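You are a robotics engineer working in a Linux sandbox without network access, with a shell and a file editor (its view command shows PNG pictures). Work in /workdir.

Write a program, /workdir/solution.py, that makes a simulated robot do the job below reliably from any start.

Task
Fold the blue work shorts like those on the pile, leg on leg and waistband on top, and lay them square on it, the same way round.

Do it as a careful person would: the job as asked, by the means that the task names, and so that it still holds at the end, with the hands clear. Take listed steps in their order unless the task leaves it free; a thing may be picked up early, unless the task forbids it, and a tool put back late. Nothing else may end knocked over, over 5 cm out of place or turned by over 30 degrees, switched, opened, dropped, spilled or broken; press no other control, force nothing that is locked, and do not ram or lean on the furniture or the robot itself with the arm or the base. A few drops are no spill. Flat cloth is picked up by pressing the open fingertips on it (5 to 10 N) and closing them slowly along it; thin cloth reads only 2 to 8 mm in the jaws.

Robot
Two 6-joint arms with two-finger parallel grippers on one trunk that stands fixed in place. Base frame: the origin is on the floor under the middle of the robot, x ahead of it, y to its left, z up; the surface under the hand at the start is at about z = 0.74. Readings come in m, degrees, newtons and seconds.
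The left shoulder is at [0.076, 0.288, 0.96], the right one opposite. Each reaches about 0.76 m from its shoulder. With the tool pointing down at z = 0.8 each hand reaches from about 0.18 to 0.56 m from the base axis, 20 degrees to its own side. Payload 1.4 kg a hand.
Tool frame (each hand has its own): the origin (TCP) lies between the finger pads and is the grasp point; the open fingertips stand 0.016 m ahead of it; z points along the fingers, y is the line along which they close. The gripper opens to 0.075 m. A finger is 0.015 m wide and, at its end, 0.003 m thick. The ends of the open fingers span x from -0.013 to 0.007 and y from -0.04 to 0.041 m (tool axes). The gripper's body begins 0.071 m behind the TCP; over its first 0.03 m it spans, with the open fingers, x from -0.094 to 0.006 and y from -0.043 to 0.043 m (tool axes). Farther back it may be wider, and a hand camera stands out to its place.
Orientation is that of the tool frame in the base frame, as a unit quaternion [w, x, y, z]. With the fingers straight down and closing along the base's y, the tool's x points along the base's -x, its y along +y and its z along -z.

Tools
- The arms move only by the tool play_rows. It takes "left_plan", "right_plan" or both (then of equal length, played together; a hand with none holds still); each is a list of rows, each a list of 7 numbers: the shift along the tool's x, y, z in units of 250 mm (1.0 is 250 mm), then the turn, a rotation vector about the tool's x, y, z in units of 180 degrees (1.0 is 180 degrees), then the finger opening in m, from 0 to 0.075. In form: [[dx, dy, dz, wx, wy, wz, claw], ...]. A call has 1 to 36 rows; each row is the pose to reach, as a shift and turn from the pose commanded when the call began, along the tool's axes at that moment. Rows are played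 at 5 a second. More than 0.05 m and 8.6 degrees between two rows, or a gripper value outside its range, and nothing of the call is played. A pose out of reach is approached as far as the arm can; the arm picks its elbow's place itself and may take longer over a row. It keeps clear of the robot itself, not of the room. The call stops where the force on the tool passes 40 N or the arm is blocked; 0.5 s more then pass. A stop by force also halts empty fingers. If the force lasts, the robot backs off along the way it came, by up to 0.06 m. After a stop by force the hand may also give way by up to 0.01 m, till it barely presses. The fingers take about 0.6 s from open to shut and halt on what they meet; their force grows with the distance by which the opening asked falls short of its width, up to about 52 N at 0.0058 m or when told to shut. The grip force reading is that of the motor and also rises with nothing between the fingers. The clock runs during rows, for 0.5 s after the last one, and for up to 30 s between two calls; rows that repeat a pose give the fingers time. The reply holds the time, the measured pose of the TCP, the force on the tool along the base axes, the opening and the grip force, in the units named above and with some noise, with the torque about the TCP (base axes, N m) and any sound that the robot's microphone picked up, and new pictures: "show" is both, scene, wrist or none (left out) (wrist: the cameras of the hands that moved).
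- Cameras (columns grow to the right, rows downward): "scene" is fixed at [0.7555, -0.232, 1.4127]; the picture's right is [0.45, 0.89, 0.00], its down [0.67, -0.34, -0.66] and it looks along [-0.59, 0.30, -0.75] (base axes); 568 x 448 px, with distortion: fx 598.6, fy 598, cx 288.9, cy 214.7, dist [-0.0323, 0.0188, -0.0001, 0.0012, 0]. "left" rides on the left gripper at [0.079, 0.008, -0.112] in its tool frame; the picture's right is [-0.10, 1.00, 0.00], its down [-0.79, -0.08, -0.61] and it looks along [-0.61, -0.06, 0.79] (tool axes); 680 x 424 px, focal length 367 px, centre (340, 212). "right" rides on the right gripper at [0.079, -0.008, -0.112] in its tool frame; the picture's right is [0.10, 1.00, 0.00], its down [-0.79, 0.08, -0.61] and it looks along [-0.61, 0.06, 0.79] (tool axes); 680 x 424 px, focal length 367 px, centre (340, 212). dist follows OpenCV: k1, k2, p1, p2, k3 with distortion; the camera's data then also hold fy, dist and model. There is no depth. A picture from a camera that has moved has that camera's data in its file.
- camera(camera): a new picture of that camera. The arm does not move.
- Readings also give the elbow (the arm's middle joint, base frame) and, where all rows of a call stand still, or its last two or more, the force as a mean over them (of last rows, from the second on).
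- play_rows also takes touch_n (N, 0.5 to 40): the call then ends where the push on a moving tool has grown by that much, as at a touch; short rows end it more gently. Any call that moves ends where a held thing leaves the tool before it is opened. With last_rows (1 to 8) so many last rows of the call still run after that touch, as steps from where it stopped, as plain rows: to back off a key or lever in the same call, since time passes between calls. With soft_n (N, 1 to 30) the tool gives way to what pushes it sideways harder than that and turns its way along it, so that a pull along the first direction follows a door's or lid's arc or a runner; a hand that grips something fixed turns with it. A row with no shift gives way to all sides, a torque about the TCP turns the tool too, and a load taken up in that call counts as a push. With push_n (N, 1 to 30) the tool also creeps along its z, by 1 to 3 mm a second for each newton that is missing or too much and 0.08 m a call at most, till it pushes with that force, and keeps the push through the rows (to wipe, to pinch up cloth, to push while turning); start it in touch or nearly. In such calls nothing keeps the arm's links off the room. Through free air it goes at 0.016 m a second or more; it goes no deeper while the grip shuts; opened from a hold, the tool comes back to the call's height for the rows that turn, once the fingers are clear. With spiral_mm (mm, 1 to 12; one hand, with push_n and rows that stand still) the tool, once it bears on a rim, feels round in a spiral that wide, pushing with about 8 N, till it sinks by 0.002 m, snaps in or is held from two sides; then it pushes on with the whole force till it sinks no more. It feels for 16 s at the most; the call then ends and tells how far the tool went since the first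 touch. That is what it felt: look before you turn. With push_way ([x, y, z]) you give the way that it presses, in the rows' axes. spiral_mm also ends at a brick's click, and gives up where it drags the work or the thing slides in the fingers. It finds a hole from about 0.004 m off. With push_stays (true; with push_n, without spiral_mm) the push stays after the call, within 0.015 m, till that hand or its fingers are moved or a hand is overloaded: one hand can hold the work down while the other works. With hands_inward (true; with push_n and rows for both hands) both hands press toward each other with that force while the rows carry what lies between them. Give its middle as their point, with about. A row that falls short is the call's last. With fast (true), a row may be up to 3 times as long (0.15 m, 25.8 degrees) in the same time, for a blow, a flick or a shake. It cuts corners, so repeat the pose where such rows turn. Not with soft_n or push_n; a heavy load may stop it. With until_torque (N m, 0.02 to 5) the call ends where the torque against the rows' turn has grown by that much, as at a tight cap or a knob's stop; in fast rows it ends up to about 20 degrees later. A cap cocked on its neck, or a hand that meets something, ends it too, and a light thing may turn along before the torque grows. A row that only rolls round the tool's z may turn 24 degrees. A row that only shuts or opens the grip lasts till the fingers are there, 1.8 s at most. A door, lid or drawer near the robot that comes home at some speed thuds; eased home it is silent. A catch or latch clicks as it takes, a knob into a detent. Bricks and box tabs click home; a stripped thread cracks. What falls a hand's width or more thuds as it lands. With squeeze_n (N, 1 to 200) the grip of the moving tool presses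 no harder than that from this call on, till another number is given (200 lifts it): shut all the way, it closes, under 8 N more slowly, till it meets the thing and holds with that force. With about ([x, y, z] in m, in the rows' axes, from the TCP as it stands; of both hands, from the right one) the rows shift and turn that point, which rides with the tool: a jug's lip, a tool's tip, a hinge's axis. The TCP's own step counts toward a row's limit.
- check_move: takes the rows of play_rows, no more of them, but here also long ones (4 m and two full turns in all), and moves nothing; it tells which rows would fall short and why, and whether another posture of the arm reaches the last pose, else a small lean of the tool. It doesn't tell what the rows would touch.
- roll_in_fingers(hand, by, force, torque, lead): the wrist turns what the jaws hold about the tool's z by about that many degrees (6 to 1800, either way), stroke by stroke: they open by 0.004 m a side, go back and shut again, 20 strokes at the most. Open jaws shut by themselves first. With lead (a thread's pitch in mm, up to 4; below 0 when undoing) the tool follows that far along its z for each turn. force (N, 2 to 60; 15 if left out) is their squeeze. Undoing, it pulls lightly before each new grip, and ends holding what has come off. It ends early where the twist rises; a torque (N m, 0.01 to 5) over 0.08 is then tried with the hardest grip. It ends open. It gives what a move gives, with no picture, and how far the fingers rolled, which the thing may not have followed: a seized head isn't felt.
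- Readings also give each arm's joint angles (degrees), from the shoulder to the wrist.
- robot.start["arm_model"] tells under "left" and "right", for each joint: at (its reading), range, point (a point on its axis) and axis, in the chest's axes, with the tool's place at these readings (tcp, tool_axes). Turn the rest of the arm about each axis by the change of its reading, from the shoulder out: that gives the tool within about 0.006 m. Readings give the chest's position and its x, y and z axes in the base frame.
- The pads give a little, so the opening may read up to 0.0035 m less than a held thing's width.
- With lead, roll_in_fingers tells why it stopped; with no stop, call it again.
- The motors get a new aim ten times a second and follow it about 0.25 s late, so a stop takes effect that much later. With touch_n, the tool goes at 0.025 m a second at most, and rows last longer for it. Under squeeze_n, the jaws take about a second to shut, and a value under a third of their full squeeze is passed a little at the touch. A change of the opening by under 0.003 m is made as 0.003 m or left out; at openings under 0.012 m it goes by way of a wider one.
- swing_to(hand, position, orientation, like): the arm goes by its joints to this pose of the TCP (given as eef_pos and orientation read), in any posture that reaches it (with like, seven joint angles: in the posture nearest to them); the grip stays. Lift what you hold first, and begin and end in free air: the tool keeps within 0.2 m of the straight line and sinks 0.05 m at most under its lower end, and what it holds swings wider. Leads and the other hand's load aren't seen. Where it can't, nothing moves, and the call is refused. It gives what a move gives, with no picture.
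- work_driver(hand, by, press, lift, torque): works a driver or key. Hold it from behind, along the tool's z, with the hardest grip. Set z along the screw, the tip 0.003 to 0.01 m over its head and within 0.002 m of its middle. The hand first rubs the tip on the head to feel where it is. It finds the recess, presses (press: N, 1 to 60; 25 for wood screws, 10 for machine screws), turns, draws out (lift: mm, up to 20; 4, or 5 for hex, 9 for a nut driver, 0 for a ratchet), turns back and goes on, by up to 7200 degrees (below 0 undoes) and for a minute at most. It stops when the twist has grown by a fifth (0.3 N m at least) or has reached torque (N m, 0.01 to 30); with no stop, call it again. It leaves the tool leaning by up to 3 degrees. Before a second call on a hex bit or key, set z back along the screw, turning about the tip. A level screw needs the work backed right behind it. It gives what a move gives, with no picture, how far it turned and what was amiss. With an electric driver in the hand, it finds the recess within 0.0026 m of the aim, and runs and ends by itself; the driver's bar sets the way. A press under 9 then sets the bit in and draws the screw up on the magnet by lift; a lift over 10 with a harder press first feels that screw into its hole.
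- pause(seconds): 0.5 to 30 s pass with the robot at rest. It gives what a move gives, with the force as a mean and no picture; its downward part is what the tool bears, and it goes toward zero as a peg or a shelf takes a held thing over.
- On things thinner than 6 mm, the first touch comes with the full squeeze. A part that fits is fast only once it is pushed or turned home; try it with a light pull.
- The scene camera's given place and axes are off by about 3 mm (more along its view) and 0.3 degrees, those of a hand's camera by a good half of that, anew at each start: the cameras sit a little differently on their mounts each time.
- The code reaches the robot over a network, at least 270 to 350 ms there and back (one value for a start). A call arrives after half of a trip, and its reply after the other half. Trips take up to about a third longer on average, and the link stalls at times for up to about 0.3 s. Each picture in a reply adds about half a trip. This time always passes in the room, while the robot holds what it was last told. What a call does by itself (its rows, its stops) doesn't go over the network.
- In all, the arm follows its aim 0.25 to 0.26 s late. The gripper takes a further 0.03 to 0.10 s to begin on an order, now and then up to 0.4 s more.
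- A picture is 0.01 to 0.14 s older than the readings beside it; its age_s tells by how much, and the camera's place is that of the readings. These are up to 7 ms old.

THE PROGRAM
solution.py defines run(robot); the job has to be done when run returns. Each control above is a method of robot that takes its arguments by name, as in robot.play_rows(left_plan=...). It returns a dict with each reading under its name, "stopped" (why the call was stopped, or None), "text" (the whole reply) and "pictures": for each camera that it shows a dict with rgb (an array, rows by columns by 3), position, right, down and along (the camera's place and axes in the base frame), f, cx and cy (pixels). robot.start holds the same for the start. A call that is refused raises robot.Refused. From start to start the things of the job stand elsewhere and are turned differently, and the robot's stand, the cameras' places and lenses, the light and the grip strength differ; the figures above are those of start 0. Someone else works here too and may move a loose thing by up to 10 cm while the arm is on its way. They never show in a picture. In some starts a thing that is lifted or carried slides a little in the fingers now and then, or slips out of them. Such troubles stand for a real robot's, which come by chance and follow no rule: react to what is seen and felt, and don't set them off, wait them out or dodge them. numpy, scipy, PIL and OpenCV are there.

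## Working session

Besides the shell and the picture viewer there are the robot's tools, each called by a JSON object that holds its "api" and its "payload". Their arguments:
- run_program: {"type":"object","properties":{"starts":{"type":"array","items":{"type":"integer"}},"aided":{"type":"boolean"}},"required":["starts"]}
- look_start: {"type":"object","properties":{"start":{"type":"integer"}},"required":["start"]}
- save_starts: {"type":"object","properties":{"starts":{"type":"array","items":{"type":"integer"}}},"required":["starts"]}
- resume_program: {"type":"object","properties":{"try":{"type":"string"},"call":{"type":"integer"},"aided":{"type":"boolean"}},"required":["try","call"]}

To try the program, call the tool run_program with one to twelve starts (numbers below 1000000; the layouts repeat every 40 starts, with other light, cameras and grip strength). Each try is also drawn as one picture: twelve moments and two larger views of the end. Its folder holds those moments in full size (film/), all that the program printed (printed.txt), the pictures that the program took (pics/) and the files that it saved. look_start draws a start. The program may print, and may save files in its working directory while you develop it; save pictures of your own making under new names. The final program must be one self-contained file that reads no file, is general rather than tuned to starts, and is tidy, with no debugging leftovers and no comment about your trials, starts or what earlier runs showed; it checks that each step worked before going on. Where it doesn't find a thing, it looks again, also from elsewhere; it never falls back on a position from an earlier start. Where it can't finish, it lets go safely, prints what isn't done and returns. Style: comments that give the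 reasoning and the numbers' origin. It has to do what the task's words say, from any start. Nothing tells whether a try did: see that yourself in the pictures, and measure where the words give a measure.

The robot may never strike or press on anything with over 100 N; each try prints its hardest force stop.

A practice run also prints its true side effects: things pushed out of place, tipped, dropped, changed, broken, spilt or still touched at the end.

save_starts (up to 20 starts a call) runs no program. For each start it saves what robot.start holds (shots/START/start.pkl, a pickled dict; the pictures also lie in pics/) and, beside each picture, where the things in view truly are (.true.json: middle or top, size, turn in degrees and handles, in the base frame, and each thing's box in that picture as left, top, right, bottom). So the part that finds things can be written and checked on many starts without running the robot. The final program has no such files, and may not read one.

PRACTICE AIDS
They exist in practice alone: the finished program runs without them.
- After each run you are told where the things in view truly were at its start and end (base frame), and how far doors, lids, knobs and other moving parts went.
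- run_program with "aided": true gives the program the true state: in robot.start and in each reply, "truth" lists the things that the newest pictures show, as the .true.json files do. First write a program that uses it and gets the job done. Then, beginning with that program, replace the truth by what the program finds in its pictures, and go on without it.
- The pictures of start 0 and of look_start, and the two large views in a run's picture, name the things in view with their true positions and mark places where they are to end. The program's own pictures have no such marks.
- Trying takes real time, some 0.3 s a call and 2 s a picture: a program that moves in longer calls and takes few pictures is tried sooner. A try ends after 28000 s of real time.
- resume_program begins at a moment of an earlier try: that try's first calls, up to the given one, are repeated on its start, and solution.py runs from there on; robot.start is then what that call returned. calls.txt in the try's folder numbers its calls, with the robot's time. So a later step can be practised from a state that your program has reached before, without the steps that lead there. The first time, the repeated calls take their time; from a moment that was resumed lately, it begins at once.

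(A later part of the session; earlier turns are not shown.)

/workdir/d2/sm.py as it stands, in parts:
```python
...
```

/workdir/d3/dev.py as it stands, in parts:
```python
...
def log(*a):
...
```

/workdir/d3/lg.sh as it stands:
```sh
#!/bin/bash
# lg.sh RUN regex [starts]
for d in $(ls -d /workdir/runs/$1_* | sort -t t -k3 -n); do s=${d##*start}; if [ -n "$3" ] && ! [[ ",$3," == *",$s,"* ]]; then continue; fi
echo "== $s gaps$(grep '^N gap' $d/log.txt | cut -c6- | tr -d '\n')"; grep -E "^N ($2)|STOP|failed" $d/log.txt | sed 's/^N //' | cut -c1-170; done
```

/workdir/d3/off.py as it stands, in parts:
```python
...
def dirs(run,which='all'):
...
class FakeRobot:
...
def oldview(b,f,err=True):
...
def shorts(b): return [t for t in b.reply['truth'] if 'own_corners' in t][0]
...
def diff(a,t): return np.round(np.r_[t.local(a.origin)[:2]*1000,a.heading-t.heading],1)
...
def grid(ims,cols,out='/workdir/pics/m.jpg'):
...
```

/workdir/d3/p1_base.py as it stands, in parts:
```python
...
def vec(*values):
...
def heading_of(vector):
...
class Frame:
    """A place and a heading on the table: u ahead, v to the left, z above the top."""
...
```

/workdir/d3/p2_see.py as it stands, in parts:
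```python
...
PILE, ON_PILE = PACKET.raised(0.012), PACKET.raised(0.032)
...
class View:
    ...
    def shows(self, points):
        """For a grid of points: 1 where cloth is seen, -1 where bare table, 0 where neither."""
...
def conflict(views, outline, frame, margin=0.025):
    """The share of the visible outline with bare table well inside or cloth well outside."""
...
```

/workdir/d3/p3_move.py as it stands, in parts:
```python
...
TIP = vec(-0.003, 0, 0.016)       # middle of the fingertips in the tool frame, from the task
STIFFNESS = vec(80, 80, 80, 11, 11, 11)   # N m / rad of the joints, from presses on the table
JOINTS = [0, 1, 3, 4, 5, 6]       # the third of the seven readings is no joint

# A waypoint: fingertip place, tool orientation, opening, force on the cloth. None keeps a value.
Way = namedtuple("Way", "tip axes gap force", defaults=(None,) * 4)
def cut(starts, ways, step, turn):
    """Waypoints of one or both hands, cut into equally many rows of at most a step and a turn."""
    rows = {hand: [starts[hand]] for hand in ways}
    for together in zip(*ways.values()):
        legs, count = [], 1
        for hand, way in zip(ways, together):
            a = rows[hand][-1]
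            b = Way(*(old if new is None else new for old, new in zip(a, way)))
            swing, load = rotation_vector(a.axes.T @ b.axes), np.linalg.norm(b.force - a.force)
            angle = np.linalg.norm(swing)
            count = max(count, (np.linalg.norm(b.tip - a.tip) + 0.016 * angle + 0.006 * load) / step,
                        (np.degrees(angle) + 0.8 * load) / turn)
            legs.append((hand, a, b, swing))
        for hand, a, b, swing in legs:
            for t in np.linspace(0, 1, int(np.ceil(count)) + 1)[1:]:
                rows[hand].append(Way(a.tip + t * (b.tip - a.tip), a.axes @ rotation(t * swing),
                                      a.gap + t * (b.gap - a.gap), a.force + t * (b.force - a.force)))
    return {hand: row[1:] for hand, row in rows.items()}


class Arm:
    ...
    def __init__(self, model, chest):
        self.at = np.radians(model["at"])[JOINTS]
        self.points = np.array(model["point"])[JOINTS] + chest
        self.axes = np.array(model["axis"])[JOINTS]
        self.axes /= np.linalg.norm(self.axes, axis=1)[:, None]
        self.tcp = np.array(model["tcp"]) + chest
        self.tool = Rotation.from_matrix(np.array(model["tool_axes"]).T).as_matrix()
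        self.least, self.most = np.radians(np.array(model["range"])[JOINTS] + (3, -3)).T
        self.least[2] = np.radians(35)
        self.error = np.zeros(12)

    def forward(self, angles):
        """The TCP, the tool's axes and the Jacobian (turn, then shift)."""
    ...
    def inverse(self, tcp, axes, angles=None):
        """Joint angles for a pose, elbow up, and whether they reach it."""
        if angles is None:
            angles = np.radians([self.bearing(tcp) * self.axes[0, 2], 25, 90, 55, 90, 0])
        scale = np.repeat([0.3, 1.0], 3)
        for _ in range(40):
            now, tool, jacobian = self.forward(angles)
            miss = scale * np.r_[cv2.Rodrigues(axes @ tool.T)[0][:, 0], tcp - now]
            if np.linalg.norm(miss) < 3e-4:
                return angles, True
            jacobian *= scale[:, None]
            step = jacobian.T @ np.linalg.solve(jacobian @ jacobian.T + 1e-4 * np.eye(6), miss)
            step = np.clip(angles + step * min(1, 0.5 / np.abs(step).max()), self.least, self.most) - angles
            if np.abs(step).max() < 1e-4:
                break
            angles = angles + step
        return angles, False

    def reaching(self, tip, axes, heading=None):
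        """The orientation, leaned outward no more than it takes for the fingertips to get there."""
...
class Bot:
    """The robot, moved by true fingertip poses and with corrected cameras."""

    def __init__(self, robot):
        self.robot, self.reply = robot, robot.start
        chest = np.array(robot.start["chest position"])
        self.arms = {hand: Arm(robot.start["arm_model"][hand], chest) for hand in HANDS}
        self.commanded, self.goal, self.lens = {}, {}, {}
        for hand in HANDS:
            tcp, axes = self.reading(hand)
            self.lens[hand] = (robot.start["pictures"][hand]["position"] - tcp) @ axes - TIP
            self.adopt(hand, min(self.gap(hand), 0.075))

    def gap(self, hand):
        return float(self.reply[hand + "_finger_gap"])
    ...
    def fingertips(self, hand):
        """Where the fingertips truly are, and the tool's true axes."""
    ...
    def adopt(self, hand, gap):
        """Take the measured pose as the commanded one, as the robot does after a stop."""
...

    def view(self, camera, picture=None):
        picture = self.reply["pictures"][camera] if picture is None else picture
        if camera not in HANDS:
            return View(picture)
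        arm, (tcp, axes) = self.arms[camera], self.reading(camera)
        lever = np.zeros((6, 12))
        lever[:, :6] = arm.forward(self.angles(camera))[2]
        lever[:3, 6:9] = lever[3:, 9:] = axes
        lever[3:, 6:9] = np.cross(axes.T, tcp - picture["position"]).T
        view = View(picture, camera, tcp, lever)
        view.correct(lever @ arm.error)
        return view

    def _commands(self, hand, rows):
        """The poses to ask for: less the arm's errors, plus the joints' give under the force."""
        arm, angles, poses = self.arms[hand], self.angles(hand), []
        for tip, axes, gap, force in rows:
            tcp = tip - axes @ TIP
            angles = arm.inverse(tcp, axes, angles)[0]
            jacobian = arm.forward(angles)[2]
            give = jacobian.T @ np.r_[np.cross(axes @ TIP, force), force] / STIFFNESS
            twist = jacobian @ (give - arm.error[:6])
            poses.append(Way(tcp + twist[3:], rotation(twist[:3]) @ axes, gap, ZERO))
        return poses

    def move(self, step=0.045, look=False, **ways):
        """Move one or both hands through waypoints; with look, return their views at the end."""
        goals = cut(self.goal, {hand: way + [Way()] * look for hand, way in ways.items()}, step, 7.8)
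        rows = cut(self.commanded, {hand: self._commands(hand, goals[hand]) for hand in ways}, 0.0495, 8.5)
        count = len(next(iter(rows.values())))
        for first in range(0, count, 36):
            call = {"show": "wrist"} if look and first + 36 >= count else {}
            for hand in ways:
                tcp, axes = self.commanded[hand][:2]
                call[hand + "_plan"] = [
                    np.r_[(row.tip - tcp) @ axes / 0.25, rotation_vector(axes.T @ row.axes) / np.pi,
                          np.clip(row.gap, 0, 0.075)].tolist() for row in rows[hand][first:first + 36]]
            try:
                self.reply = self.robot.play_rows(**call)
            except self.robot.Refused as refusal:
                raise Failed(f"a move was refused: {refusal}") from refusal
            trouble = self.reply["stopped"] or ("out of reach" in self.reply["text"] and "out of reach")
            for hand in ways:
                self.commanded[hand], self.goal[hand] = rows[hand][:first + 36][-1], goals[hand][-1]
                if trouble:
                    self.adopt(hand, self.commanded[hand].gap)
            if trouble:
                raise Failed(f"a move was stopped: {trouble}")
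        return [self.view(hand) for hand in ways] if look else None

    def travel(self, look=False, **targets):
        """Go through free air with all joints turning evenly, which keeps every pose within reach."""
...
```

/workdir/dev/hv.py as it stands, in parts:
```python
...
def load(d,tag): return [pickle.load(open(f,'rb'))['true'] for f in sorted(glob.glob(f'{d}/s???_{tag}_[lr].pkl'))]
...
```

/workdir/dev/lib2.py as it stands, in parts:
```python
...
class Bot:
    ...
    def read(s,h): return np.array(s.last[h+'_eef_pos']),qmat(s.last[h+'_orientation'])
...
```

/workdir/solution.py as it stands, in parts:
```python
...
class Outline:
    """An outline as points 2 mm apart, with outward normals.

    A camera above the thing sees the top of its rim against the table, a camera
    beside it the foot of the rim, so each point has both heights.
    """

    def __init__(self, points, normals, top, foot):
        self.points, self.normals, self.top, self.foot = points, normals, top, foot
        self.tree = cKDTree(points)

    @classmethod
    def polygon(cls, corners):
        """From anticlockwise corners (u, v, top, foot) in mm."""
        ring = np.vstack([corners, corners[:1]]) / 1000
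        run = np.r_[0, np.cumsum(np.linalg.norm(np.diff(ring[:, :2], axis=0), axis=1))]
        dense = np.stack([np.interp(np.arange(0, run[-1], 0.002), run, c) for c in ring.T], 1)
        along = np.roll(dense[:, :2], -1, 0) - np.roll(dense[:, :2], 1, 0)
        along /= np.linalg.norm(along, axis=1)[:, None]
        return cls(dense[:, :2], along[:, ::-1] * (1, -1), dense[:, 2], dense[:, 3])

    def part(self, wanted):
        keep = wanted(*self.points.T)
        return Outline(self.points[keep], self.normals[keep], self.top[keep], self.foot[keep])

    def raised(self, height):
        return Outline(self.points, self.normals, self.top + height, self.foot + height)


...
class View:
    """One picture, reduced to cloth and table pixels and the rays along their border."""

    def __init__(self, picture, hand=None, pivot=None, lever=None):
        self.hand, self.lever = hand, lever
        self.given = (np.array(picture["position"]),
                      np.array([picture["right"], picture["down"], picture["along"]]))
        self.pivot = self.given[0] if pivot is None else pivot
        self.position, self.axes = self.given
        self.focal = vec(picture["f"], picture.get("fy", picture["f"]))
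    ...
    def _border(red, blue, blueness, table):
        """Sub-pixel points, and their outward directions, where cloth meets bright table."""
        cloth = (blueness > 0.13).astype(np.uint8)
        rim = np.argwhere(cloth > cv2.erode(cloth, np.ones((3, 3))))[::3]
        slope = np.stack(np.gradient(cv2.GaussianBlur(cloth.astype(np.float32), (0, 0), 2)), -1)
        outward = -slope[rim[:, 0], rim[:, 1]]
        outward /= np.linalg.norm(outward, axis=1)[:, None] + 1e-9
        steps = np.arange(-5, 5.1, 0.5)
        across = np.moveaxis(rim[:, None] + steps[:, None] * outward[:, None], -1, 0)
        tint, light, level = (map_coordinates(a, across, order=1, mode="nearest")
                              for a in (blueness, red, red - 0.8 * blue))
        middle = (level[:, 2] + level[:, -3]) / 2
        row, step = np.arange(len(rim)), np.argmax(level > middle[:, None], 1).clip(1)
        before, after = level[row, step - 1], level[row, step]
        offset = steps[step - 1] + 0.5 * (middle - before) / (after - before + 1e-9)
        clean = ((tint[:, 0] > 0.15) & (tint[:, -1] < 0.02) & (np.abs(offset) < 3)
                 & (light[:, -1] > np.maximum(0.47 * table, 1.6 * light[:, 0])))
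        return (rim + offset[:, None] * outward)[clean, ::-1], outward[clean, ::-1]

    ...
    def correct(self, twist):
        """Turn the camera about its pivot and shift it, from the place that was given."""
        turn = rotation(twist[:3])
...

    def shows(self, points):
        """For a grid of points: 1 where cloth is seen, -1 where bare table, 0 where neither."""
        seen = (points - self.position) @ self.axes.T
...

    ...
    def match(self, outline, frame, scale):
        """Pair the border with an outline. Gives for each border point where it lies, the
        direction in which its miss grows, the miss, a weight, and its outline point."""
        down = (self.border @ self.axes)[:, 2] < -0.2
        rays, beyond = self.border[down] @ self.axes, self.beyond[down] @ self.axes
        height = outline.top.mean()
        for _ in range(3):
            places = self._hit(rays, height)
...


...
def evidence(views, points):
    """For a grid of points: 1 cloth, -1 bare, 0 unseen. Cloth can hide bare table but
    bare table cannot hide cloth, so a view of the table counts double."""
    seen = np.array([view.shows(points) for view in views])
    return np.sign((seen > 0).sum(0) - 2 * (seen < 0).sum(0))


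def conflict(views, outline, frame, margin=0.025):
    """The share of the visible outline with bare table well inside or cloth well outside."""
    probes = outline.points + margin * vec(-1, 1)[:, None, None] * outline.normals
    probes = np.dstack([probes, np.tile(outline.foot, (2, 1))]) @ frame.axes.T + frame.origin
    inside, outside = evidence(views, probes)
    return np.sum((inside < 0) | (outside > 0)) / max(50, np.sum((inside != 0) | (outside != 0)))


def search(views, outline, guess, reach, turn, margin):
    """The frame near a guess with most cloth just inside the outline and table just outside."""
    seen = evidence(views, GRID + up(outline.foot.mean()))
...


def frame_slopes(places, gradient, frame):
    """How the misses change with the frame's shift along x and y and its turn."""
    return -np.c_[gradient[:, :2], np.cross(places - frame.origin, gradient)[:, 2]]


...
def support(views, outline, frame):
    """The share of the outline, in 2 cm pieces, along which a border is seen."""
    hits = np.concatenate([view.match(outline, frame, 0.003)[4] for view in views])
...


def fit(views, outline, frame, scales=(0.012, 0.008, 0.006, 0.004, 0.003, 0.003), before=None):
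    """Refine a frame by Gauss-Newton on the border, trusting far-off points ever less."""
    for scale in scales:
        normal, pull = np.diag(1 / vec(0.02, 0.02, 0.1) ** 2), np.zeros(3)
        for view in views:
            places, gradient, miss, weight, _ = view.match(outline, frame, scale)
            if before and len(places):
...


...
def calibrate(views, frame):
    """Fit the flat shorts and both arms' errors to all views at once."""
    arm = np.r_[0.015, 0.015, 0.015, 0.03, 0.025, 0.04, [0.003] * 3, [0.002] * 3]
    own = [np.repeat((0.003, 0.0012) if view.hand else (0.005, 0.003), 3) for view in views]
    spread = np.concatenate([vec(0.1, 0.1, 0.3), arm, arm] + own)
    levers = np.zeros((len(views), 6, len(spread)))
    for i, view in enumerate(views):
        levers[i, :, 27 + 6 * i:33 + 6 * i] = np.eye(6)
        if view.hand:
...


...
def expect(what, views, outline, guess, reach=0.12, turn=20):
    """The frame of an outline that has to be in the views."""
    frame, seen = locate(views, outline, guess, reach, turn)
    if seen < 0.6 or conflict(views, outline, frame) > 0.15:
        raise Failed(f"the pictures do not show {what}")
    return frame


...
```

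```bash
cd /workdir/runs; cat 01[4-8]_*/log.txt | grep ^STOP | cut -c1-150 | sed 's/[0-9.]\+/#/g' | sort | uniq -c | sort -rn | head -20; cat 01[6-8]_*/log.txt | grep "^N [A-Z_]*\." | awk '{print $2, $6, $7}' | python3 -c "
import sys,collections,numpy as np
d=collections.defaultdict(list)
for l in sys.stdin:
    a=l.split()
    try: d[a[0]].append((float(a[1]),float(a[2])))
    except: pass
for k,v in d.items(): v=np.array(v);print(k,len(v),'support min/med',v[:,0].min(),np.median(v[:,0]),'conflict max/med',v[:,1].max(),np.median(v[:,1]))
"; cat 01[7-8]_*/log.txt | grep "^N conflict" | awk '{k=$3" "$4; if($5>m[k])m[k]=$5; n[k]++} END{for(k in n)print k,n[k],m[k]}'; grep -h "^\[" 018_*start10/log.txt | tail -1 | cut -c1-60; grep -h "^N tilt" 018*/log.txt | tr '\n' ' '; grep -h "N start" 018*/log.txt | cut -c1-40
```

```text
     11 STOP fold_leg/pinch a move was stopped: stopped in row # (left hand): the held thing left the tool; the commanded pose is now the measured one []
     10 STOP transfer/pinch a move was stopped: stopped in row # (right hand): the force on the tool passed its limit at # N (the readings are from after the
      1 STOP transfer/pinch a move was stopped: stopped in row # (right hand): the arm was blocked; the commanded pose is now the measured one []
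FLAT.slide_to_left_hand 36 support min/med 0.48 0.59 conflict max/med 0.32 0.125
HEM_CORNER.fold_leg 26 support min/med 0.91 1.0 conflict max/med 0.0 0.0
LEGS.fold_leg 26 support min/med 0.89 0.96 conflict max/med 0.05 0.035
HALF.fold_leg 26 support min/med 0.81 0.99 conflict max/med 0.0 0.0
HALF.fold_band 26 support min/med 0.85 0.98 conflict max/med 0.01 0.0
LEGS.fold_band 26 support min/med 0.96 1.0 conflict max/med 0.0 0.0
BODY.unroll_band 26 support min/med 0.76 0.97 conflict max/med 0.0 0.0
PILE.line_up 34 support min/med 0.73 0.9 conflict max/med 0.26 0.0
PACKET.line_up 26 support min/med 0.6 0.93 conflict max/med 0.08 0.0
WAIST.slide_to_left_hand 24 support min/med 0.8 1.0 conflict max/med 0.0 0.0
pinch WAIST 24 
pinch BAND 24 0.01
pinch HEM_CORNER 24 
pinch BODY 24 0.02
line_up PILE 24 0.23
[243.4|1419] let_go |l [299 361 947] e[-1 1 -3] F[0 1 0] g0.
N tilt 10 N tilt 10 N tilt 10 N tilt 10 N tilt 10 N tilt 19 N tilt 10 N tilt 10 N tilt 10 N tilt 10 N tilt 19 N tilt 10 N start [-51. 198.] 63.6 (0 -277 15) (19
N start [ 12. 270.] 43.4 (-7 -273 13) (1
N start [ 78. 317.] 28.1 (3 -277 7) (192
N start [-73. 189.] 65.6 (2 -283 2) (204
N start [ 81. 315.] 27.3 (-1 -275 13) (1
N start [-74. 194.] 63.8 (-3 -284 9) (19
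N start [ 78. 318.] 27.5 (-8 -268 13) (1
N start [-72. 187.] 65.8 (1 -283 4) (204
N start [-54. 195.] 64.5 (-4 -278 4) (18
N start [ 20. 275.] 42.9 (-1 -276 17) (1
N start [-51. 198.] 63.7 (-6 -276 14) (1
N start [ 13. 278.] 43.3 (-0 -282 5) (20
```

View /workdir/runs/018_start15/film.png

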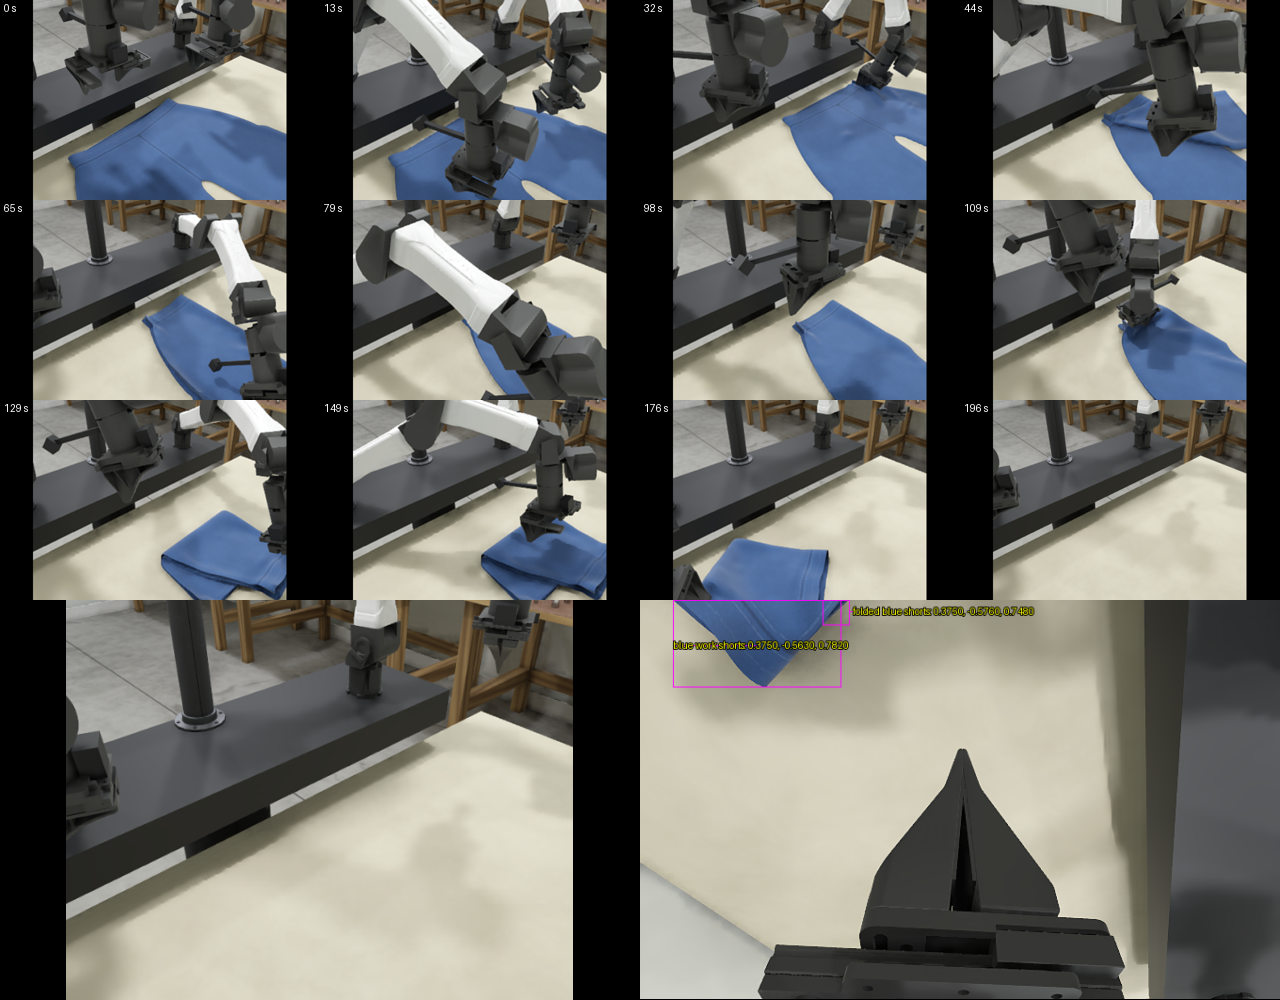

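```bash
cd /workdir/runs; grep -l "^STOP transfer/pinch" 01[4-8]_*/log.txt | tr '\n' ' '; echo; grep -H "^STOP transfer/pinch" 01[4-8]_*/log.txt | cut -c1-170 | head -4; grep -H "N conflict line_up PILE" 01[78]_*/log.txt | awk '$5>0.05' ; grep -H "N PILE.line_up" 01[78]_*/log.txt | cut -c1-80 | awk '$7>0.05 || $6<0.8'
```

```text
014_start13/log.txt 014_start3/log.txt 014_start4/log.txt 014_start6/log.txt 014_start9/log.txt 015_start0/log.txt 
014_start13/log.txt:STOP transfer/pinch a move was stopped: stopped in row 3 (right hand): the force on the tool passed its limit at 40 N (the readings are from after the
014_start13/log.txt:STOP transfer/pinch a move was stopped: stopped in row 5 (right hand): the force on the tool passed its limit at 40 N (the readings are from after the
014_start3/log.txt:STOP transfer/pinch a move was stopped: stopped in row 6 (right hand): the force on the tool passed its limit at 40 N (the readings are from after the 
014_start4/log.txt:STOP transfer/pinch a move was stopped: stopped in row 5 (right hand): the force on the tool passed its limit at 40 N (the readings are from after the 
018_start8/log.txt:N conflict line_up PILE 0.23
017_start10/log.txt:N PILE.line_up (264 -460 -0.2) 0.75 0.0 HR(291 360 3) HL(286
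017_start21/log.txt:N PILE.line_up (294 -475 0.9) 0.73 0.0 HR(258 362 2) HL(254 
018_start10/log.txt:N PILE.line_up (265 -460 -0.2) 0.76 0.0 HR(290 352 3) HL(286
018_start21/log.txt:N PILE.line_up (293 -474 0.6) 0.75 0.0 HR(261 367 3) HL(256 
```

```bash
cd /workdir/d3; cat > t7.py <<'E'
from off import *
def trailing(h,P,L=0.19):
    for a,b in zip(P,P[1:]):
        back=heading_of(a-b);h=back+2*np.degrees(np.arctan(np.tan(np.radians(h-back)/2)*np.exp(-np.linalg.norm(a-b)/L)))
    return h
def pred(c,via,over=3,L=0.19,end=(0.022,-0.275)):
    g=Frame(c[:2],c[2])(0.023,0.024)[:2];return trailing(48.7+c[2]+over,[g,np.array(via),np.array(end)],L)-48.7
for L in (0.17,0.19,0.21):
    print(L,[round(pred(c,v,3,L),1) for c,v in (((0.19,0.07,60),(0.25,-0.12)),((0.2,0.07,40),(0.26,-0.08)),((0.17,0.07,60),(0.21,-0.17)),((0.2,0.07,25),(0.27,-0.02)))])
for c,v in (((0.2,0.07,35),(0.27,-0.11)),((0.2,0.07,35),(0.28,-0.1)),((0.22,0.07,30),(0.27,-0.1)),((0.22,0.07,25),(0.265,-0.11)),((0.23,0.07,20),(0.265,-0.1)),((0.22,0.07,30),(0.26,-0.12))):
    print(c,v,[round(pred(c,v,0,L),1) for L in (0.17,0.19,0.21)])
E
python3 t7.py; cd /workdir; cat d3/../dev/piles.txt | cut -c1-1500; python3 d3/sm.py 018 t
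```

```text
0.17 [np.float64(2.5), np.float64(2.1), np.float64(4.2), np.float64(4.0)]
0.19 [np.float64(5.7), np.float64(4.3), np.float64(7.6), np.float64(5.4)]
0.21 [np.float64(8.7), np.float64(6.4), np.float64(10.8), np.float64(6.7)]
(0.2, 0.07, 35) (0.27, -0.11) [np.float64(-2.0), np.float64(0.4), np.float64(2.5)]
(0.2, 0.07, 35) (0.28, -0.1) [np.float64(-2.1), np.float64(0.2), np.float64(2.3)]
(0.22, 0.07, 30) (0.27, -0.1) [np.float64(-2.5), np.float64(-0.5), np.float64(1.3)]
(0.22, 0.07, 25) (0.265, -0.11) [np.float64(-3.3), np.float64(-1.4), np.float64(0.3)]
(0.23, 0.07, 20) (0.265, -0.1) [np.float64(-3.4), np.float64(-1.7), np.float64(-0.2)]
(0.22, 0.07, 30) (0.26, -0.12) [np.float64(-3.3), np.float64(-1.1), np.float64(0.8)]
PILES={0: (0.446, -0.565, -101.0), 1: (0.381, -0.431, -101.0), 2: (0.376, -0.523, -94.0), 3: (0.398, -0.614, -81.0), 4: (0.372, -0.513, -93.0), 5: (0.382, -0.572, -75.0), 6: (0.388, -0.521, -95.0), 7: (0.412, -0.501, -89.0), 8: (0.441, -0.465, -77.0), 9: (0.402, -0.512, -90.0), 10: (0.395, -0.617, -88.0), 11: (0.333, -0.494, -89.0), 13: (0.4, -0.506, -89.0), 14: (0.452, -0.412, -73.0), 21: (0.425, -0.629, -88.0), 23: (0.407, -0.531, -91.0), 24: (0.39, -0.56, -107.0), 26: (0.401, -0.494, -97.0), 29: (0.417, -0.55, -81.0), 30: (0.401, -0.491, -96.0), 31: (0.366, -0.589, -93.0), 32: (0.403, -0.397, -91.0), 33: (0.336, -0.47, -88.0), 34: (0.425, -0.456, -86.0), 39: (0.434, -0.422, -80.0)}
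0 a 4 [-51. 198.] 63.6 [-2 5 6 24] t [-5 11 4] | [-2 4 5 22] t [-5 11 4] | [-2 4 6 23] t [-5 11 4]
8 b 12 [ 13. 278.] 43.3 [-5 3 8 32] t [-10 0 4] | [-7 1 7 30] t [-9 -1 4] | [-6 1 7 30] t [-9 -1 4]
10 b 8 [ 12. 270.] 43.4 [-4 -7 4 21] t [-9 0 3] | [-5 -7 4 21] t [-9 0 3] | [-5 -7 3 21] t [-9 0 3]
15 d 4 [ 78. 317.] 28.1 [ 0 -1 2 10] t [2 8 2]
17 c 12 [-73. 189.] 65.6
      N failed the pinch holds only 4.3 mm of cloth
18 d 4 [ 81. 315.] 27.3 [-7 4 8 34] t [-10 14 6] | [-8 4 8 34] t [-10 14 6] | [-8 4 7 34] t [-10 14 6]
19 c 8 [-74. 194.] 63.8 [-7 17 12 56] t [-11 18 11] | [-7 15 11 54] t [-11 17 11] | [-8 15 11 53] t [-11 17 11]
21 d 4 [ 78. 318.] 27.5 [-3 -1 6 24] t [-6 8 5] | [-3 -1 6 23] t [-5 8 5] | [-3 -1 6 24] t [-5 8 5]
22 c 8 [-72. 187.] 65.8 [-9 19 11 56] t [-12 23 10] | [-9 16 11 53] t [-12 22 10] | [-9 17 10 52] t [-12 22 10]
23 a 12 [-54. 195.] 64.5 [-6 0 6 24] t [-10 4 5] | [-7 0 5 23] t [-10 4 5] | [-7 0 5 23] t [-9 3 5]
24 b 4 [ 20. 275.] 42.9 [-6 -2 4 20] t [-7 3 3] | [-6 -2 4 20] t [-7 3 3] | [-6 -2 4 20] t [-7 3 3]
25 a 8 [-51. 198.] 63.7 [-3 6 8 34] t [-9 5 7] | [-3 4 8 33] t [-9 6 7] | [-3 4 8 33] t [-9 6 7]
```

```bash
cd /workdir/d3; cat > t8.py <<'E'
from off import *
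d=dirs('018','8')[0];b=Bot(FakeRobot(8));fs=sorted(glob.glob(d+'/s???_lineup_r.pkl'));print([f[-20:] for f in fs])
print([l[:70] for l in open(d+'/log.txt') if l.startswith('N PILE') or l.startswith('N end')])
l=[l for l in open(d+'/log.txt') if l.startswith('N end')][-1].split('(')[1].split(')')[0].split();P=Frame((float(l[0])/1000,float(l[1])/1000),float(l[2]))
V=[oldview(b,f) for f in fs[-2:]];print(conflict(V,PILE,P))
ims=[]
for v,f in zip(V,fs[-2:]):
    im=np.ascontiguousarray(pickle.load(open(f,'rb'))['rgb'][:,:,::-1])
    probes=PILE.points+0.025*vec(-1,1)[:,None,None]*PILE.normals;probes=np.dstack([probes,np.tile(PILE.foot,(2,1))])@P.axes.T+P.origin;e=v.shows(probes)
    for i in (0,1):
        s=(probes[i]-v.position)@v.axes.T;uv=s[:,:2]/s[:,2:]*v.focal+v.centre
        for p,k,z in zip(uv,e[i],s[:,2]):
            if z>0 and abs(p).max()<2000: cv2.circle(im,tuple(map(int,p)),1,(0,0,255) if k==(-1,1)[i] else (0,255,0) if k else (128,128,128),-1)
    ims.append(im)
grid(ims,2)
E
python3 t8.py
```

```text
['t8/s023_lineup_r.pkl', 't8/s024_lineup_r.pkl', 't8/s025_lineup_r.pkl', 't8/s026_lineup_r.pkl']
['N PILE.line_up (277 -346 10.0) 0.82 0.0 HR(331 185 3) HL(327 212 18) W', 'N end (277 -352 12.0) HR(216 -289 33) HL(197 -274 51) WL(254 -152 38) ']
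0.1780821917808219
```

View /workdir/pics/m.jpg

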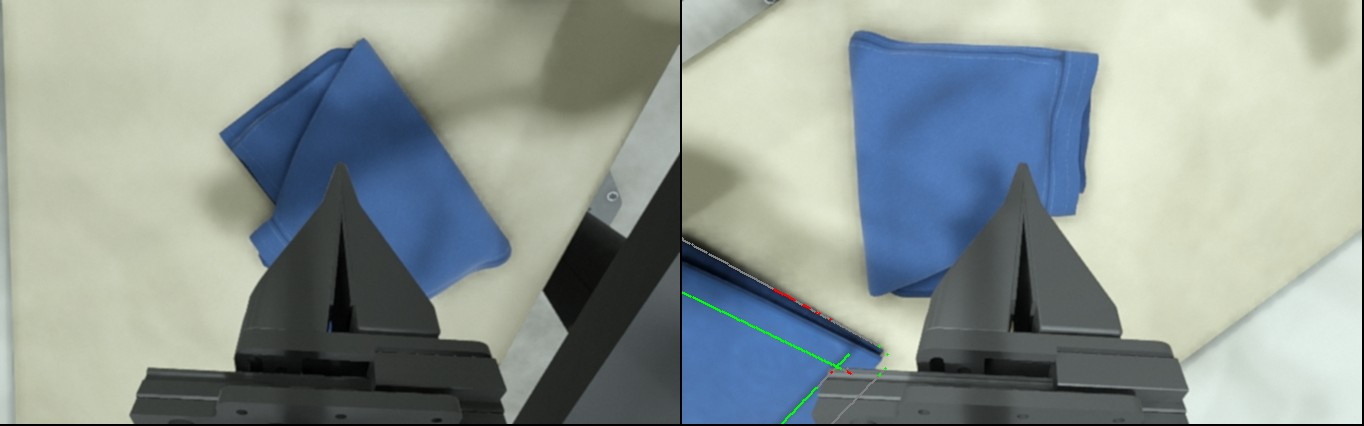

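```bash
mkdir -p /workdir/d4; cd /workdir/d4; cp ../d3/{dev.py,sm.py,lg.sh,ov.py,off.py,dry.py,mk.sh} .; sed -i 's#/workdir/d3#/workdir/d4#g' mk.sh off.py
cat > p1_base.py <<'E'
"""Fold the blue work shorts like those on the pile and lay them square on it.

The shorts lie flat, waistband toward the robot, and the pile stands to their right.
The left half is laid on the right half, first at the waist and then at the hem; the
waistband is carried over to the hems; the folded pair is drawn onto the pile by a corner.

Blue cloth stands out against the pale table, and each stage of the folding has a known
outline. Fitting that outline to the pictures tells both where the shorts are and whether
a step has worked. Lengths are in m, angles in degrees and forces in N unless noted.
"""
from collections import namedtuple

import cv2
import numpy as np
from scipy.ndimage import map_coordinates
from scipy.spatial import cKDTree
from scipy.spatial.transform import Rotation

HANDS = ("left", "right")
SIDE = {"left": 1, "right": -1}
TABLE = 0.74                      # height of the table top, from the task
ZERO = np.zeros(3)


class Failed(Exception):
    """A step did not work; the text says what was seen or felt."""


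# ---------------------------------------------------------------- geometry

def vec(*values):
    return np.array(values, float)


def up(height):
    return vec(0, 0, height)


def rotation(vector):
    return cv2.Rodrigues(np.asarray(vector, float))[0]


def rotation_vector(matrix):
    return Rotation.from_matrix(matrix).as_rotvec()


def about_z(degrees):
    return rotation(up(np.radians(degrees)))


def toward(heading):
    return about_z(heading)[:, 0]


def heading_of(vector):
    return np.degrees(np.arctan2(vector[1], vector[0]))


def lean(degrees, heading):
    """The turn that swings downward fingers out toward a heading."""
    return rotation(np.radians(degrees) * toward(heading - 90))


def pointing_down(heading, tilt=0.0):
    """Fingers down, closing across the heading; the hand's camera looks along it."""
    return lean(tilt, heading) @ about_z(heading) @ np.diag([-1.0, 1.0, -1.0])


class Frame:
    """A place and a heading on the table: u ahead, v to the left, z above the top."""

    def __init__(self, origin, heading):
        self.origin = vec(origin[0], origin[1], TABLE)
        self.heading = heading
        self.axes = about_z(heading)
        self.u, self.v = self.axes[:, 0], self.axes[:, 1]

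    def __call__(self, u, v, z=0.0):
        return self.origin + self.axes @ vec(u, v, z)

    def local(self, points):
        return (points - self.origin) @ self.axes

    def placed(self, points):
        return self.origin + points @ self.axes.T

    def at(self, u, v, turn=0.0):
        return Frame(self(u, v), self.heading + turn)
E
cat > p2_see.py <<'E'


# ---------------------------------------------------------------- outlines

class Outline:
    """An outline as points 2 mm apart, with outward normals.

    A camera above the thing sees the top of its rim against the table, a camera
    beside it the foot of the rim, so each point has both heights.
    """

    def __init__(self, points, normals, top, foot):
        self.points, self.normals, self.top, self.foot = points, normals, top, foot
        self.tree = cKDTree(points)

    @classmethod
    def polygon(cls, corners):
        """From anticlockwise corners (u, v, top, foot) in mm."""
        ring = np.vstack([corners, corners[:1]]) / 1000
        run = np.r_[0, np.cumsum(np.linalg.norm(np.diff(ring[:, :2], axis=0), axis=1))]
        dense = np.stack([np.interp(np.arange(0, run[-1], 0.002), run, c) for c in ring.T], 1)
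        along = np.roll(dense[:, :2], -1, 0) - np.roll(dense[:, :2], 1, 0)
        along /= np.linalg.norm(along, axis=1)[:, None]
        return cls(dense[:, :2], along[:, ::-1] * (1, -1), dense[:, 2], dense[:, 3])

    def part(self, wanted):
        keep = wanted(*self.points.T)
        return Outline(self.points[keep], self.normals[keep], self.top[keep], self.foot[keep])

    def raised(self, height):
        return Outline(self.points, self.normals, self.top + height, self.foot + height)


# The garment's cut, measured in calibrated pictures. Its frame is at the middle of the
# waistband's edge, with u toward the hems. The left half (u, v, height in mm) runs from
# the crotch along the inner seam, the hem, the side seam and the waistband.
LEFT_HALF = vec((293, 1, 2), (299, 9, 2), (318, 17, 2), (474, 34, 3), (480, 44, 4), (480, 272, 4),
                (482, 304, 7), (480, 313, 7), (472, 315, 6), (314, 301, 4), (304, 297, 4),
                (287, 285, 4), (264, 284, 4), (230, 278, 4), (183, 265, 5), (150, 253, 5),
                (95, 228, 5), (44, 199, 5), (6, 197, 8), (0, 190, 7), (2, 150, 4))[:, [0, 1, 2, 2]]
RIGHT_HALF = LEFT_HALF[::-1] * (1, -1, 1, 1)
LENGTH, HEM_WIDTH = 0.48, 0.311   # from the waistband to the hems; from the middle to a hem's corner
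FLAT = Outline.polygon(np.vstack([RIGHT_HALF, LEFT_HALF]))
WAIST = FLAT.part(lambda u, v: u < 0.14)
HEM_CORNER = FLAT.part(lambda u, v: (u > 0.38) & (v > 0.2))

# Leg on leg: the right half, twice as thick, with a fold from the crotch to the waistband.
HALF = Outline.polygon(np.vstack([RIGHT_HALF[:-2] * (1, 1, 0, 0) + (0, 0, 8, 3),
                                  [(290, -4, 9, 4), (0, -4, 11, 6)]]))
LEGS = HALF.part(lambda u, v: u > 0.35)
BAND = HALF.part(lambda u, v: u < 0.14)
WAIST_FOLDED = HALF.part(lambda u, v: (u < 0.08) | (v < -0.15))   # whatever the left leg does

# A folded pair, measured on the pile. Its frame is at the near left corner, where both
# folds meet; the hems end at u = 194 mm and the waistband lies 68 mm beyond them.
PAIR = Outline.polygon(vec((0, 0, 18, 8), (0, -279, 18, 8), (30, -288, 12, 3), (194, -302, 8, 3),
                           (194, -212, 8, 3), (218, -190, 22, 8), (262, -188, 22, 6), (262, 0, 20, 6)))
PAIR_WITHOUT_BAND = PAIR.part(lambda u, v: (u < 0.17) | (v < -0.22))
MIDDLE = vec(0.131, -0.151)
FOLD = vec(LENGTH - 0.194, -0.005)          # the pair's frame in that of the unfolded shorts
PILE, ON_PILE = PAIR.raised(0.012), PAIR.raised(0.032)   # the pile is 32 mm high


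# ---------------------------------------------------------------- seeing

class View:
    """One picture, reduced to cloth and table pixels and the rays along their border."""

    def __init__(self, picture, hand=None, pivot=None, lever=None):
        self.hand, self.lever = hand, lever
        self.given = (np.array(picture["position"]),
                      np.array([picture["right"], picture["down"], picture["along"]]))
        self.pivot = self.given[0] if pivot is None else pivot
        self.position, self.axes = self.given
        self.focal = vec(picture["f"], picture.get("fy", picture["f"]))
        self.centre = vec(picture["cx"], picture["cy"])
        self.distortion = np.array(picture.get("dist", np.zeros(5)))

        # Blueness is a ratio, so shadows hardly change it: the cloth has over 0.2, the
        # table under 0. Brightness counts relative to the table's, as the light varies.
        image = cv2.GaussianBlur(picture["rgb"].astype(np.float32), (0, 0), 0.8)
        red, blue = image[..., 0], image[..., 2]
        blueness = (blue - red) / (blue + red + 8)
        table = np.percentile(np.r_[red[(blueness < 0.04) & (red > 110)], 140], 75)
        bare = (blueness < 0.04) & (red > 0.5 * table)
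        grey = ((blueness < 0.17) & ~bare & (image.max(2) < 0.6 * table)).astype(np.uint8)
        robot = cv2.dilate(cv2.morphologyEx(grey, cv2.MORPH_OPEN, np.ones((5, 5))), np.ones((7, 7)))
        self.kind = ((blueness > 0.13) * 1.0 - bare).astype(np.float32) * (robot == 0)
        pixels, outward = self._border(red, blue, blueness, table)
        self.border, self.beyond = self._rays(pixels), self._rays(pixels + 3 * outward)

    @staticmethod
    def _border(red, blue, blueness, table):
        """Sub-pixel points, and their outward directions, where cloth meets bright table.

        Where the dark fingers cover the cloth, the far side is not bright: that is no border.
        """
        cloth = (blueness > 0.13).astype(np.uint8)
        rim = np.argwhere(cloth > cv2.erode(cloth, np.ones((3, 3))))[::3]
        slope = np.stack(np.gradient(cv2.GaussianBlur(cloth.astype(np.float32), (0, 0), 2)), -1)
        outward = -slope[rim[:, 0], rim[:, 1]]
        outward /= np.linalg.norm(outward, axis=1)[:, None] + 1e-9
        steps = np.arange(-5, 5.1, 0.5)
        across = np.moveaxis(rim[:, None] + steps[:, None] * outward[:, None], -1, 0)
        tint, light, level = (map_coordinates(a, across, order=1, mode="nearest")
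                              for a in (blueness, red, red - 0.8 * blue))
        middle = (level[:, 2] + level[:, -3]) / 2
        row, step = np.arange(len(rim)), np.argmax(level > middle[:, None], 1).clip(1)
        before, after = level[row, step - 1], level[row, step]
        offset = steps[step - 1] + 0.5 * (middle - before) / (after - before + 1e-9)
        clean = ((tint[:, 0] > 0.15) & (tint[:, -1] < 0.02) & (np.abs(offset) < 3)
                 & (light[:, -1] > np.maximum(0.47 * table, 1.6 * light[:, 0])))
        return (rim + offset[:, None] * outward)[clean, ::-1], outward[clean, ::-1]

    def _rays(self, pixels):
        plane = (pixels - self.centre) / self.focal
        if len(plane):
            plane = cv2.undistortPoints(plane[:, None], np.eye(3), self.distortion)[:, 0]
        return np.c_[plane, np.ones(len(plane))]

    def _hit(self, rays, height):
        return self.position + rays * ((TABLE + height - self.position[2]) / rays[:, 2])[:, None]

    def correct(self, twist):
        """Turn the camera about its pivot and shift it, from the place that was given."""
        turn = rotation(twist[:3])
        self.position = self.pivot + turn @ (self.given[0] - self.pivot) + twist[3:]
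        self.axes = self.given[1] @ turn.T

    def shows(self, points):
        """For a grid of points: 1 where cloth is seen, -1 where bare table, 0 where neither."""
        seen = (points - self.position) @ self.axes.T
        plane = seen[..., :2] / np.maximum(seen[..., 2:], 1e-3)
        square = np.minimum((plane ** 2).sum(-1, keepdims=True), 1)
        plane = plane * (1 + self.distortion[0] * square + self.distortion[1] * square ** 2)
        pixel = np.clip(plane * self.focal + self.centre, -9, 9999).astype(np.float32)
        return cv2.remap(self.kind, pixel[..., 0], pixel[..., 1], cv2.INTER_NEAREST)

    def match(self, outline, frame, scale):
        """Pair the border with an outline.

        Gives for each border point where it lies, the direction in which its miss grows,
        the miss, a weight, and its outline point (-1 if over 5 mm from any). The weight
        falls off beyond the scale, and for far or slanting rays, which are less sure.
        """
        down = (self.border @ self.axes)[:, 2] < -0.2
        rays, beyond = self.border[down] @ self.axes, self.beyond[down] @ self.axes
        height = outline.top.mean()
        for _ in range(3):
            places = self._hit(rays, height)
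            distance, nearest = outline.tree.query(frame.local(places)[:, :2])
            normals = outline.normals[nearest] @ frame.axes[:2, :2].T
            slant = -(normals * rays[:, :2]).sum(1) / rays[:, 2]
            used, height = height, np.where(slant > 0, outline.top[nearest], outline.foot[nearest])
        facing = ((self._hit(beyond, used) - places)[:, :2] * normals).sum(1) > 0
        miss = ((frame.local(places)[:, :2] - outline.points[nearest]) * outline.normals[nearest]).sum(1)
        gradient = np.c_[normals, slant]
        noise = (np.linalg.norm(places - self.position, axis=1) / self.focal[0] * np.hypot(1, slant)
                 + 0.25 * np.abs(slant) * (outline.top - outline.foot)[nearest] + 0.0005)
        weight = facing / (1 + (distance / (scale + noise)) ** 2) ** 2 / (noise + scale / 2) ** 2 / 3
        return places, gradient, miss, weight, np.where(facing & (distance < 0.005 + noise), nearest, -1)


CELL = 0.005
GRID = np.stack(np.meshgrid(np.arange(0, 1.1, CELL), np.arange(-1.1, 1.0, CELL), [TABLE],
                            indexing="ij"), -1)[:, :, 0]


def evidence(views, points):
    """For a grid of points: 1 cloth, -1 bare, 0 unseen.

    Cloth can hide bare table but bare table cannot hide cloth, so it counts double.
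    """
    seen = np.array([view.shows(points) for view in views])
    return np.sign((seen > 0).sum(0) - 2 * (seen < 0).sum(0))


def conflict(views, outline, frame, margin=0.025):
    """The share of the visible outline with bare table well inside or cloth well outside.

    Seen at a slant, the rim covers a spot outside at one height, but not at both.
    """
    probes = [np.c_[outline.points + side * margin * outline.normals, height]
              for side, height in ((-1, outline.foot), (1, 0 * outline.top), (1, outline.top))]
    inside, low, high = evidence(views, frame.placed(np.array(probes)))
    outside = np.minimum(low, high)
    return np.sum((inside < 0) | (outside > 0)) / max(50, np.sum((inside != 0) | (outside != 0)))


def support(views, outline, frame):
    """The share of the outline, in 2 cm pieces, along which a border is seen."""
    hits = np.concatenate([view.match(outline, frame, 0.003)[4] for view in views])
    return len(np.unique(hits[hits >= 0] // 10)) / np.ceil(len(outline.points) / 10)


def borne_out(views, outline, frame):
    """Whether the views show the outline there; the fingers may hide a third of it."""
    return support(views, outline, frame) >= 0.6 and conflict(views, outline, frame) <= 0.15


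def search(views, outline, guess, reach, turn, margin):
    """The frame near a guess with most cloth just inside the outline and table just outside."""
    seen = evidence(views, GRID + up(outline.foot.mean()))
    middle = outline.points.mean(0)
    points, normals = outline.points[::6] - middle, outline.normals[::6]
    probes = np.vstack([points - margin * normals, points + margin * normals])
    wanted = np.repeat([1, -1], len(points))
    steps = np.arange(-reach, reach + 1e-6, margin / 2)
    centres = guess(*middle)[:2] + np.stack(np.meshgrid(steps, steps), -1).reshape(-1, 2)
    best = (-np.inf, guess)
    for heading in guess.heading + np.arange(-turn, turn + 1e-6, 2.5):
        spots = centres[:, None] + probes @ about_z(heading)[:2, :2].T
        cells = np.rint((spots - GRID[0, 0, :2]) / CELL).astype(int).clip(0, np.array(seen.shape) - 1)
        score = seen[cells[..., 0], cells[..., 1]] @ wanted
        if score.max() > best[0]:
            best = (score.max(), Frame(centres[score == score.max()].mean(0), heading).at(*-middle))
    return best[1]


def frame_slopes(places, gradient, frame):
    """How the misses change with the frame's shift along x and y and its turn."""
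    return -np.c_[gradient[:, :2], np.cross(places - frame.origin, gradient)[:, 2]]


def moved(frame, step):
    return Frame(frame.origin[:2] + step[:2], frame.heading + np.degrees(step[2]))


def fit(views, outline, frame, scales=(0.012, 0.008, 0.006, 0.004, 0.003, 0.003), before=None):
    """Refine a frame by Gauss-Newton on the border, trusting far-off points ever less.

    With views from before the thing was laid down, a border outside the outline counts
    only where it is new: an old one belongs to what lies underneath.
    """
    for scale in scales:
        normal, pull = np.diag(1 / vec(0.02, 0.02, 0.1) ** 2), np.zeros(3)
        for view in views:
            places, gradient, miss, weight, _ = view.match(outline, frame, scale)
            if before and len(places):
                old = min(before, key=lambda other: np.linalg.norm(other.position - view.position))
                new = old.shows((places - gradient * (0.005, 0.005, 0))[None])[0] < 0
                weight = weight * ((miss < 0) | new)
            slopes = frame_slopes(places, gradient, frame)
            normal += slopes.T @ (slopes * weight[:, None])
            pull += slopes.T @ (weight * miss)
        frame = moved(frame, -np.linalg.solve(normal, pull))
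    return frame


def locate(views, outline, guess, reach=0.12, turn=20):
    """The best frame for an outline; the reach covers a thing that was moved by 10 cm."""
    return fit(views, outline, search(views, outline, guess, reach, turn, 0.014))


def expect(what, views, outline, guess, reach=0.12, turn=20):
    """The frame of an outline that has to be in the views."""
    frame = locate(views, outline, guess, reach, turn)
    if not borne_out(views, outline, frame):
        raise Failed(f"the pictures do not show {what}")
    return frame


def calibrate(views, frame):
    """Fit the flat shorts and both arms' errors to all views at once.

    The hands truly lie millimetres and degrees from their readings, too far for a pinch
    at an edge. The shorts serve as the calibration target. Unknown are their frame; for
    each arm six joint offsets and the camera's turn and shift on its mount; and a small
    error of each view. The spreads (rad, m) follow the errors that the task names.
    """
    arm = np.r_[0.015, 0.015, 0.015, 0.03, 0.025, 0.04, [0.003] * 3, [0.002] * 3]
    own = [np.repeat((0.003, 0.0012) if view.hand else (0.005, 0.003), 3) for view in views]
    spread = np.concatenate([vec(0.1, 0.1, 0.3), arm, arm] + own)
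    levers = np.zeros((len(views), 6, len(spread)))
    for i, view in enumerate(views):
        levers[i, :, 27 + 6 * i:33 + 6 * i] = np.eye(6)
        if view.hand:
            first = 3 + 12 * HANDS.index(view.hand)
            levers[i, :, first:first + 12] = view.lever
    state = np.zeros(len(spread))
    for scale in (0.03, 0.03, 0.02, 0.015, 0.01, 0.006, 0.004, 0.002, 0.0015, 0.0012, 0.0012):
        normal, pull = np.diag(1 / spread ** 2), state / spread ** 2
        for view, lever in zip(views, levers):
            view.correct(lever @ state)
            places, gradient, miss, weight, _ = view.match(FLAT, frame, scale)
            slopes = np.c_[np.cross(places - view.pivot, gradient), gradient] @ lever
            slopes[:, :3] = frame_slopes(places, gradient, frame)
            normal += slopes.T @ (slopes * weight[:, None])
            pull += slopes.T @ (weight * miss)
        state -= np.linalg.solve(normal, pull)
        frame, state[:3] = moved(frame, state[:3]), 0
    return frame, {"left": state[3:15], "right": state[15:27]}
E
python3 - <<'E'
s=open('/workdir/d3/p3_move.py').read()
s=s.replace('''STIFFNESS = vec(80, 80, 80, 11, 11, 11)   # N m / rad of the joints, from presses on the table
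JOINTS = [0, 1, 3, 4, 5, 6]       # the third of the seven readings is no joint
''','''JOINTS = [0, 1, 3, 4, 5, 6]       # the third of the seven readings is no joint
STIFFNESS = vec(80, 80, 80, 11, 11, 11)   # of the joints in N m / rad, measured by pressing on the table
''')
s=s.replace('''    """Waypoints of one or both hands, cut into equally many rows of at most a step and a turn."""
''','''    """Waypoints of one or both hands, cut into equally many rows of at most a step and a turn.

    A change of force counts as well: each newton bends the arm by up to 6 mm and 0.8 degrees.
    """
''')
s=s.replace('''        self.least[2] = np.radians(35)
        self.error = np.zeros(12)
''','''        self.least[2] = np.radians(35)      # an elbow that is nearly straight could flip over
        self.error = np.zeros(12)           # joint offsets, then the camera's turn and shift
''')
s=s.replace('''        """Joint angles for a pose, elbow up, and whether they reach it."""''','''        """Joint angles for a pose, elbow up, and whether they reach it (damped least squares)."""''')
s=s.replace('''    """The robot, moved by true fingertip poses and with corrected cameras."""
''','''    """The robot, moved by true fingertip poses and with corrected cameras.

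    For each hand, goal is the true pose last aimed at and commanded the pose that was
    sent for it; the rows of a call count from the latter.
    """
''')
s=s.replace('''    def view(self, camera, picture=None):
        picture = self.reply["pictures"][camera] if picture is None else picture
''','''    def view(self, camera):
        """A camera's newest picture. The lever tells how the arm's errors turn and shift it."""
        picture = self.reply["pictures"][camera]
''')
s=s.replace('''        """The poses to ask for: less the arm's errors, plus the joints' give under the force."""
''','''        """The poses to ask for: less the arm's errors, plus the joints' give under the force.

        The soft joints are springs, so this sets a force better than the force reading can.
        """
''')
s=s.replace('''        """Move one or both hands through waypoints; with look, return their views at the end."""
''','''        """Move one or both hands through waypoints; with look, return their views at the end.

        The rows stay just inside the limits of play_rows: 0.05 m, 8.6 degrees, 36 a call.
        Before a picture, one still row lets the arm come to rest.
        """
''')
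open('/workdir/d4/p3_move.py','w').write(s)
E
cat > p4_steps.py <<'E'


# ---------------------------------------------------------------- skills

PARKED = {hand: Way(vec(0.3, 0.36 * side, 0.95), pointing_down(-65 * side, 3), 0.0)
          for hand, side in SIDE.items()}

# Pinched cloth lies double in the jaws and reads about 2 mm a layer; empty jaws read 0.
# These are the least readings for a grip on one layer and on a whole folded edge.
ONE_LAYER, ALL_LAYERS = 0.0012, 0.0048


def resting(place, axes, gap, height):
    """The fingertips' middle when their lowest edge is at a height above the table."""
    return vec(place[0], place[1], TABLE + height + 0.01 * abs(axes[2, 0]) + gap / 2 * abs(axes[2, 1]))


def reach(bot, hand, tip, axes, gap=None, heading=None):
    return Way(tip, bot.arms[hand].reaching(tip, axes, heading), gap)


def viewpoint(bot, hand, place, heading, tilt=0.0, height=0.34):
    """The pose that puts a hand's camera over a place; shut fingers hide least."""
    axes = pointing_down(heading, tilt)
    return reach(bot, hand, vec(place[0], place[1], TABLE + height) - axes @ bot.lens[hand], axes, 0.0)


def look_from_both_sides(bot, place, back=0.065, height=0.34):
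    """Two views that face each other. The cameras look 38 degrees ahead, so they stand off."""
    return bot.travel(look=True, **{
        hand: viewpoint(bot, hand, place + vec(-back, side * 0.27, 0), -78 * side, 0, height)
        for hand, side in SIDE.items()})


def look_down(bot, place, swing=70):
    """Two steep views by the right hand, turned so that its fingers hide different parts.

    From above, an error in the height of a thick thing hardly shifts its outline.
    """
    arm, views = bot.arms["right"], []
    bearing, now = arm.bearing(place), heading_of(-bot.goal["right"].axes[:, 0])
    inward = min(0.05, arm.distance(place) - 0.28)
    for heading in sorted((bearing - swing, bearing + swing), key=lambda h: abs(h - now)):
        spot = place - inward * toward(bearing) - 0.1 * toward(heading)
        views += bot.travel(look=True, right=viewpoint(bot, "right", spot, heading, -22, 0.43))
    return views


def pinch(bot, hand, thing, place, axes, gap, shift, force, depth, least, lift=0.03):
    """Press the open fingertips on the cloth, shut them along it, and lift.

    The thing (outline and frame) is checked once more from just above, as it may have been
    moved meanwhile. With a shift of half the gap while the jaws shut, one finger stands
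    still and the other rakes the edge up to it. Depth is the cloth's thickness.
    """
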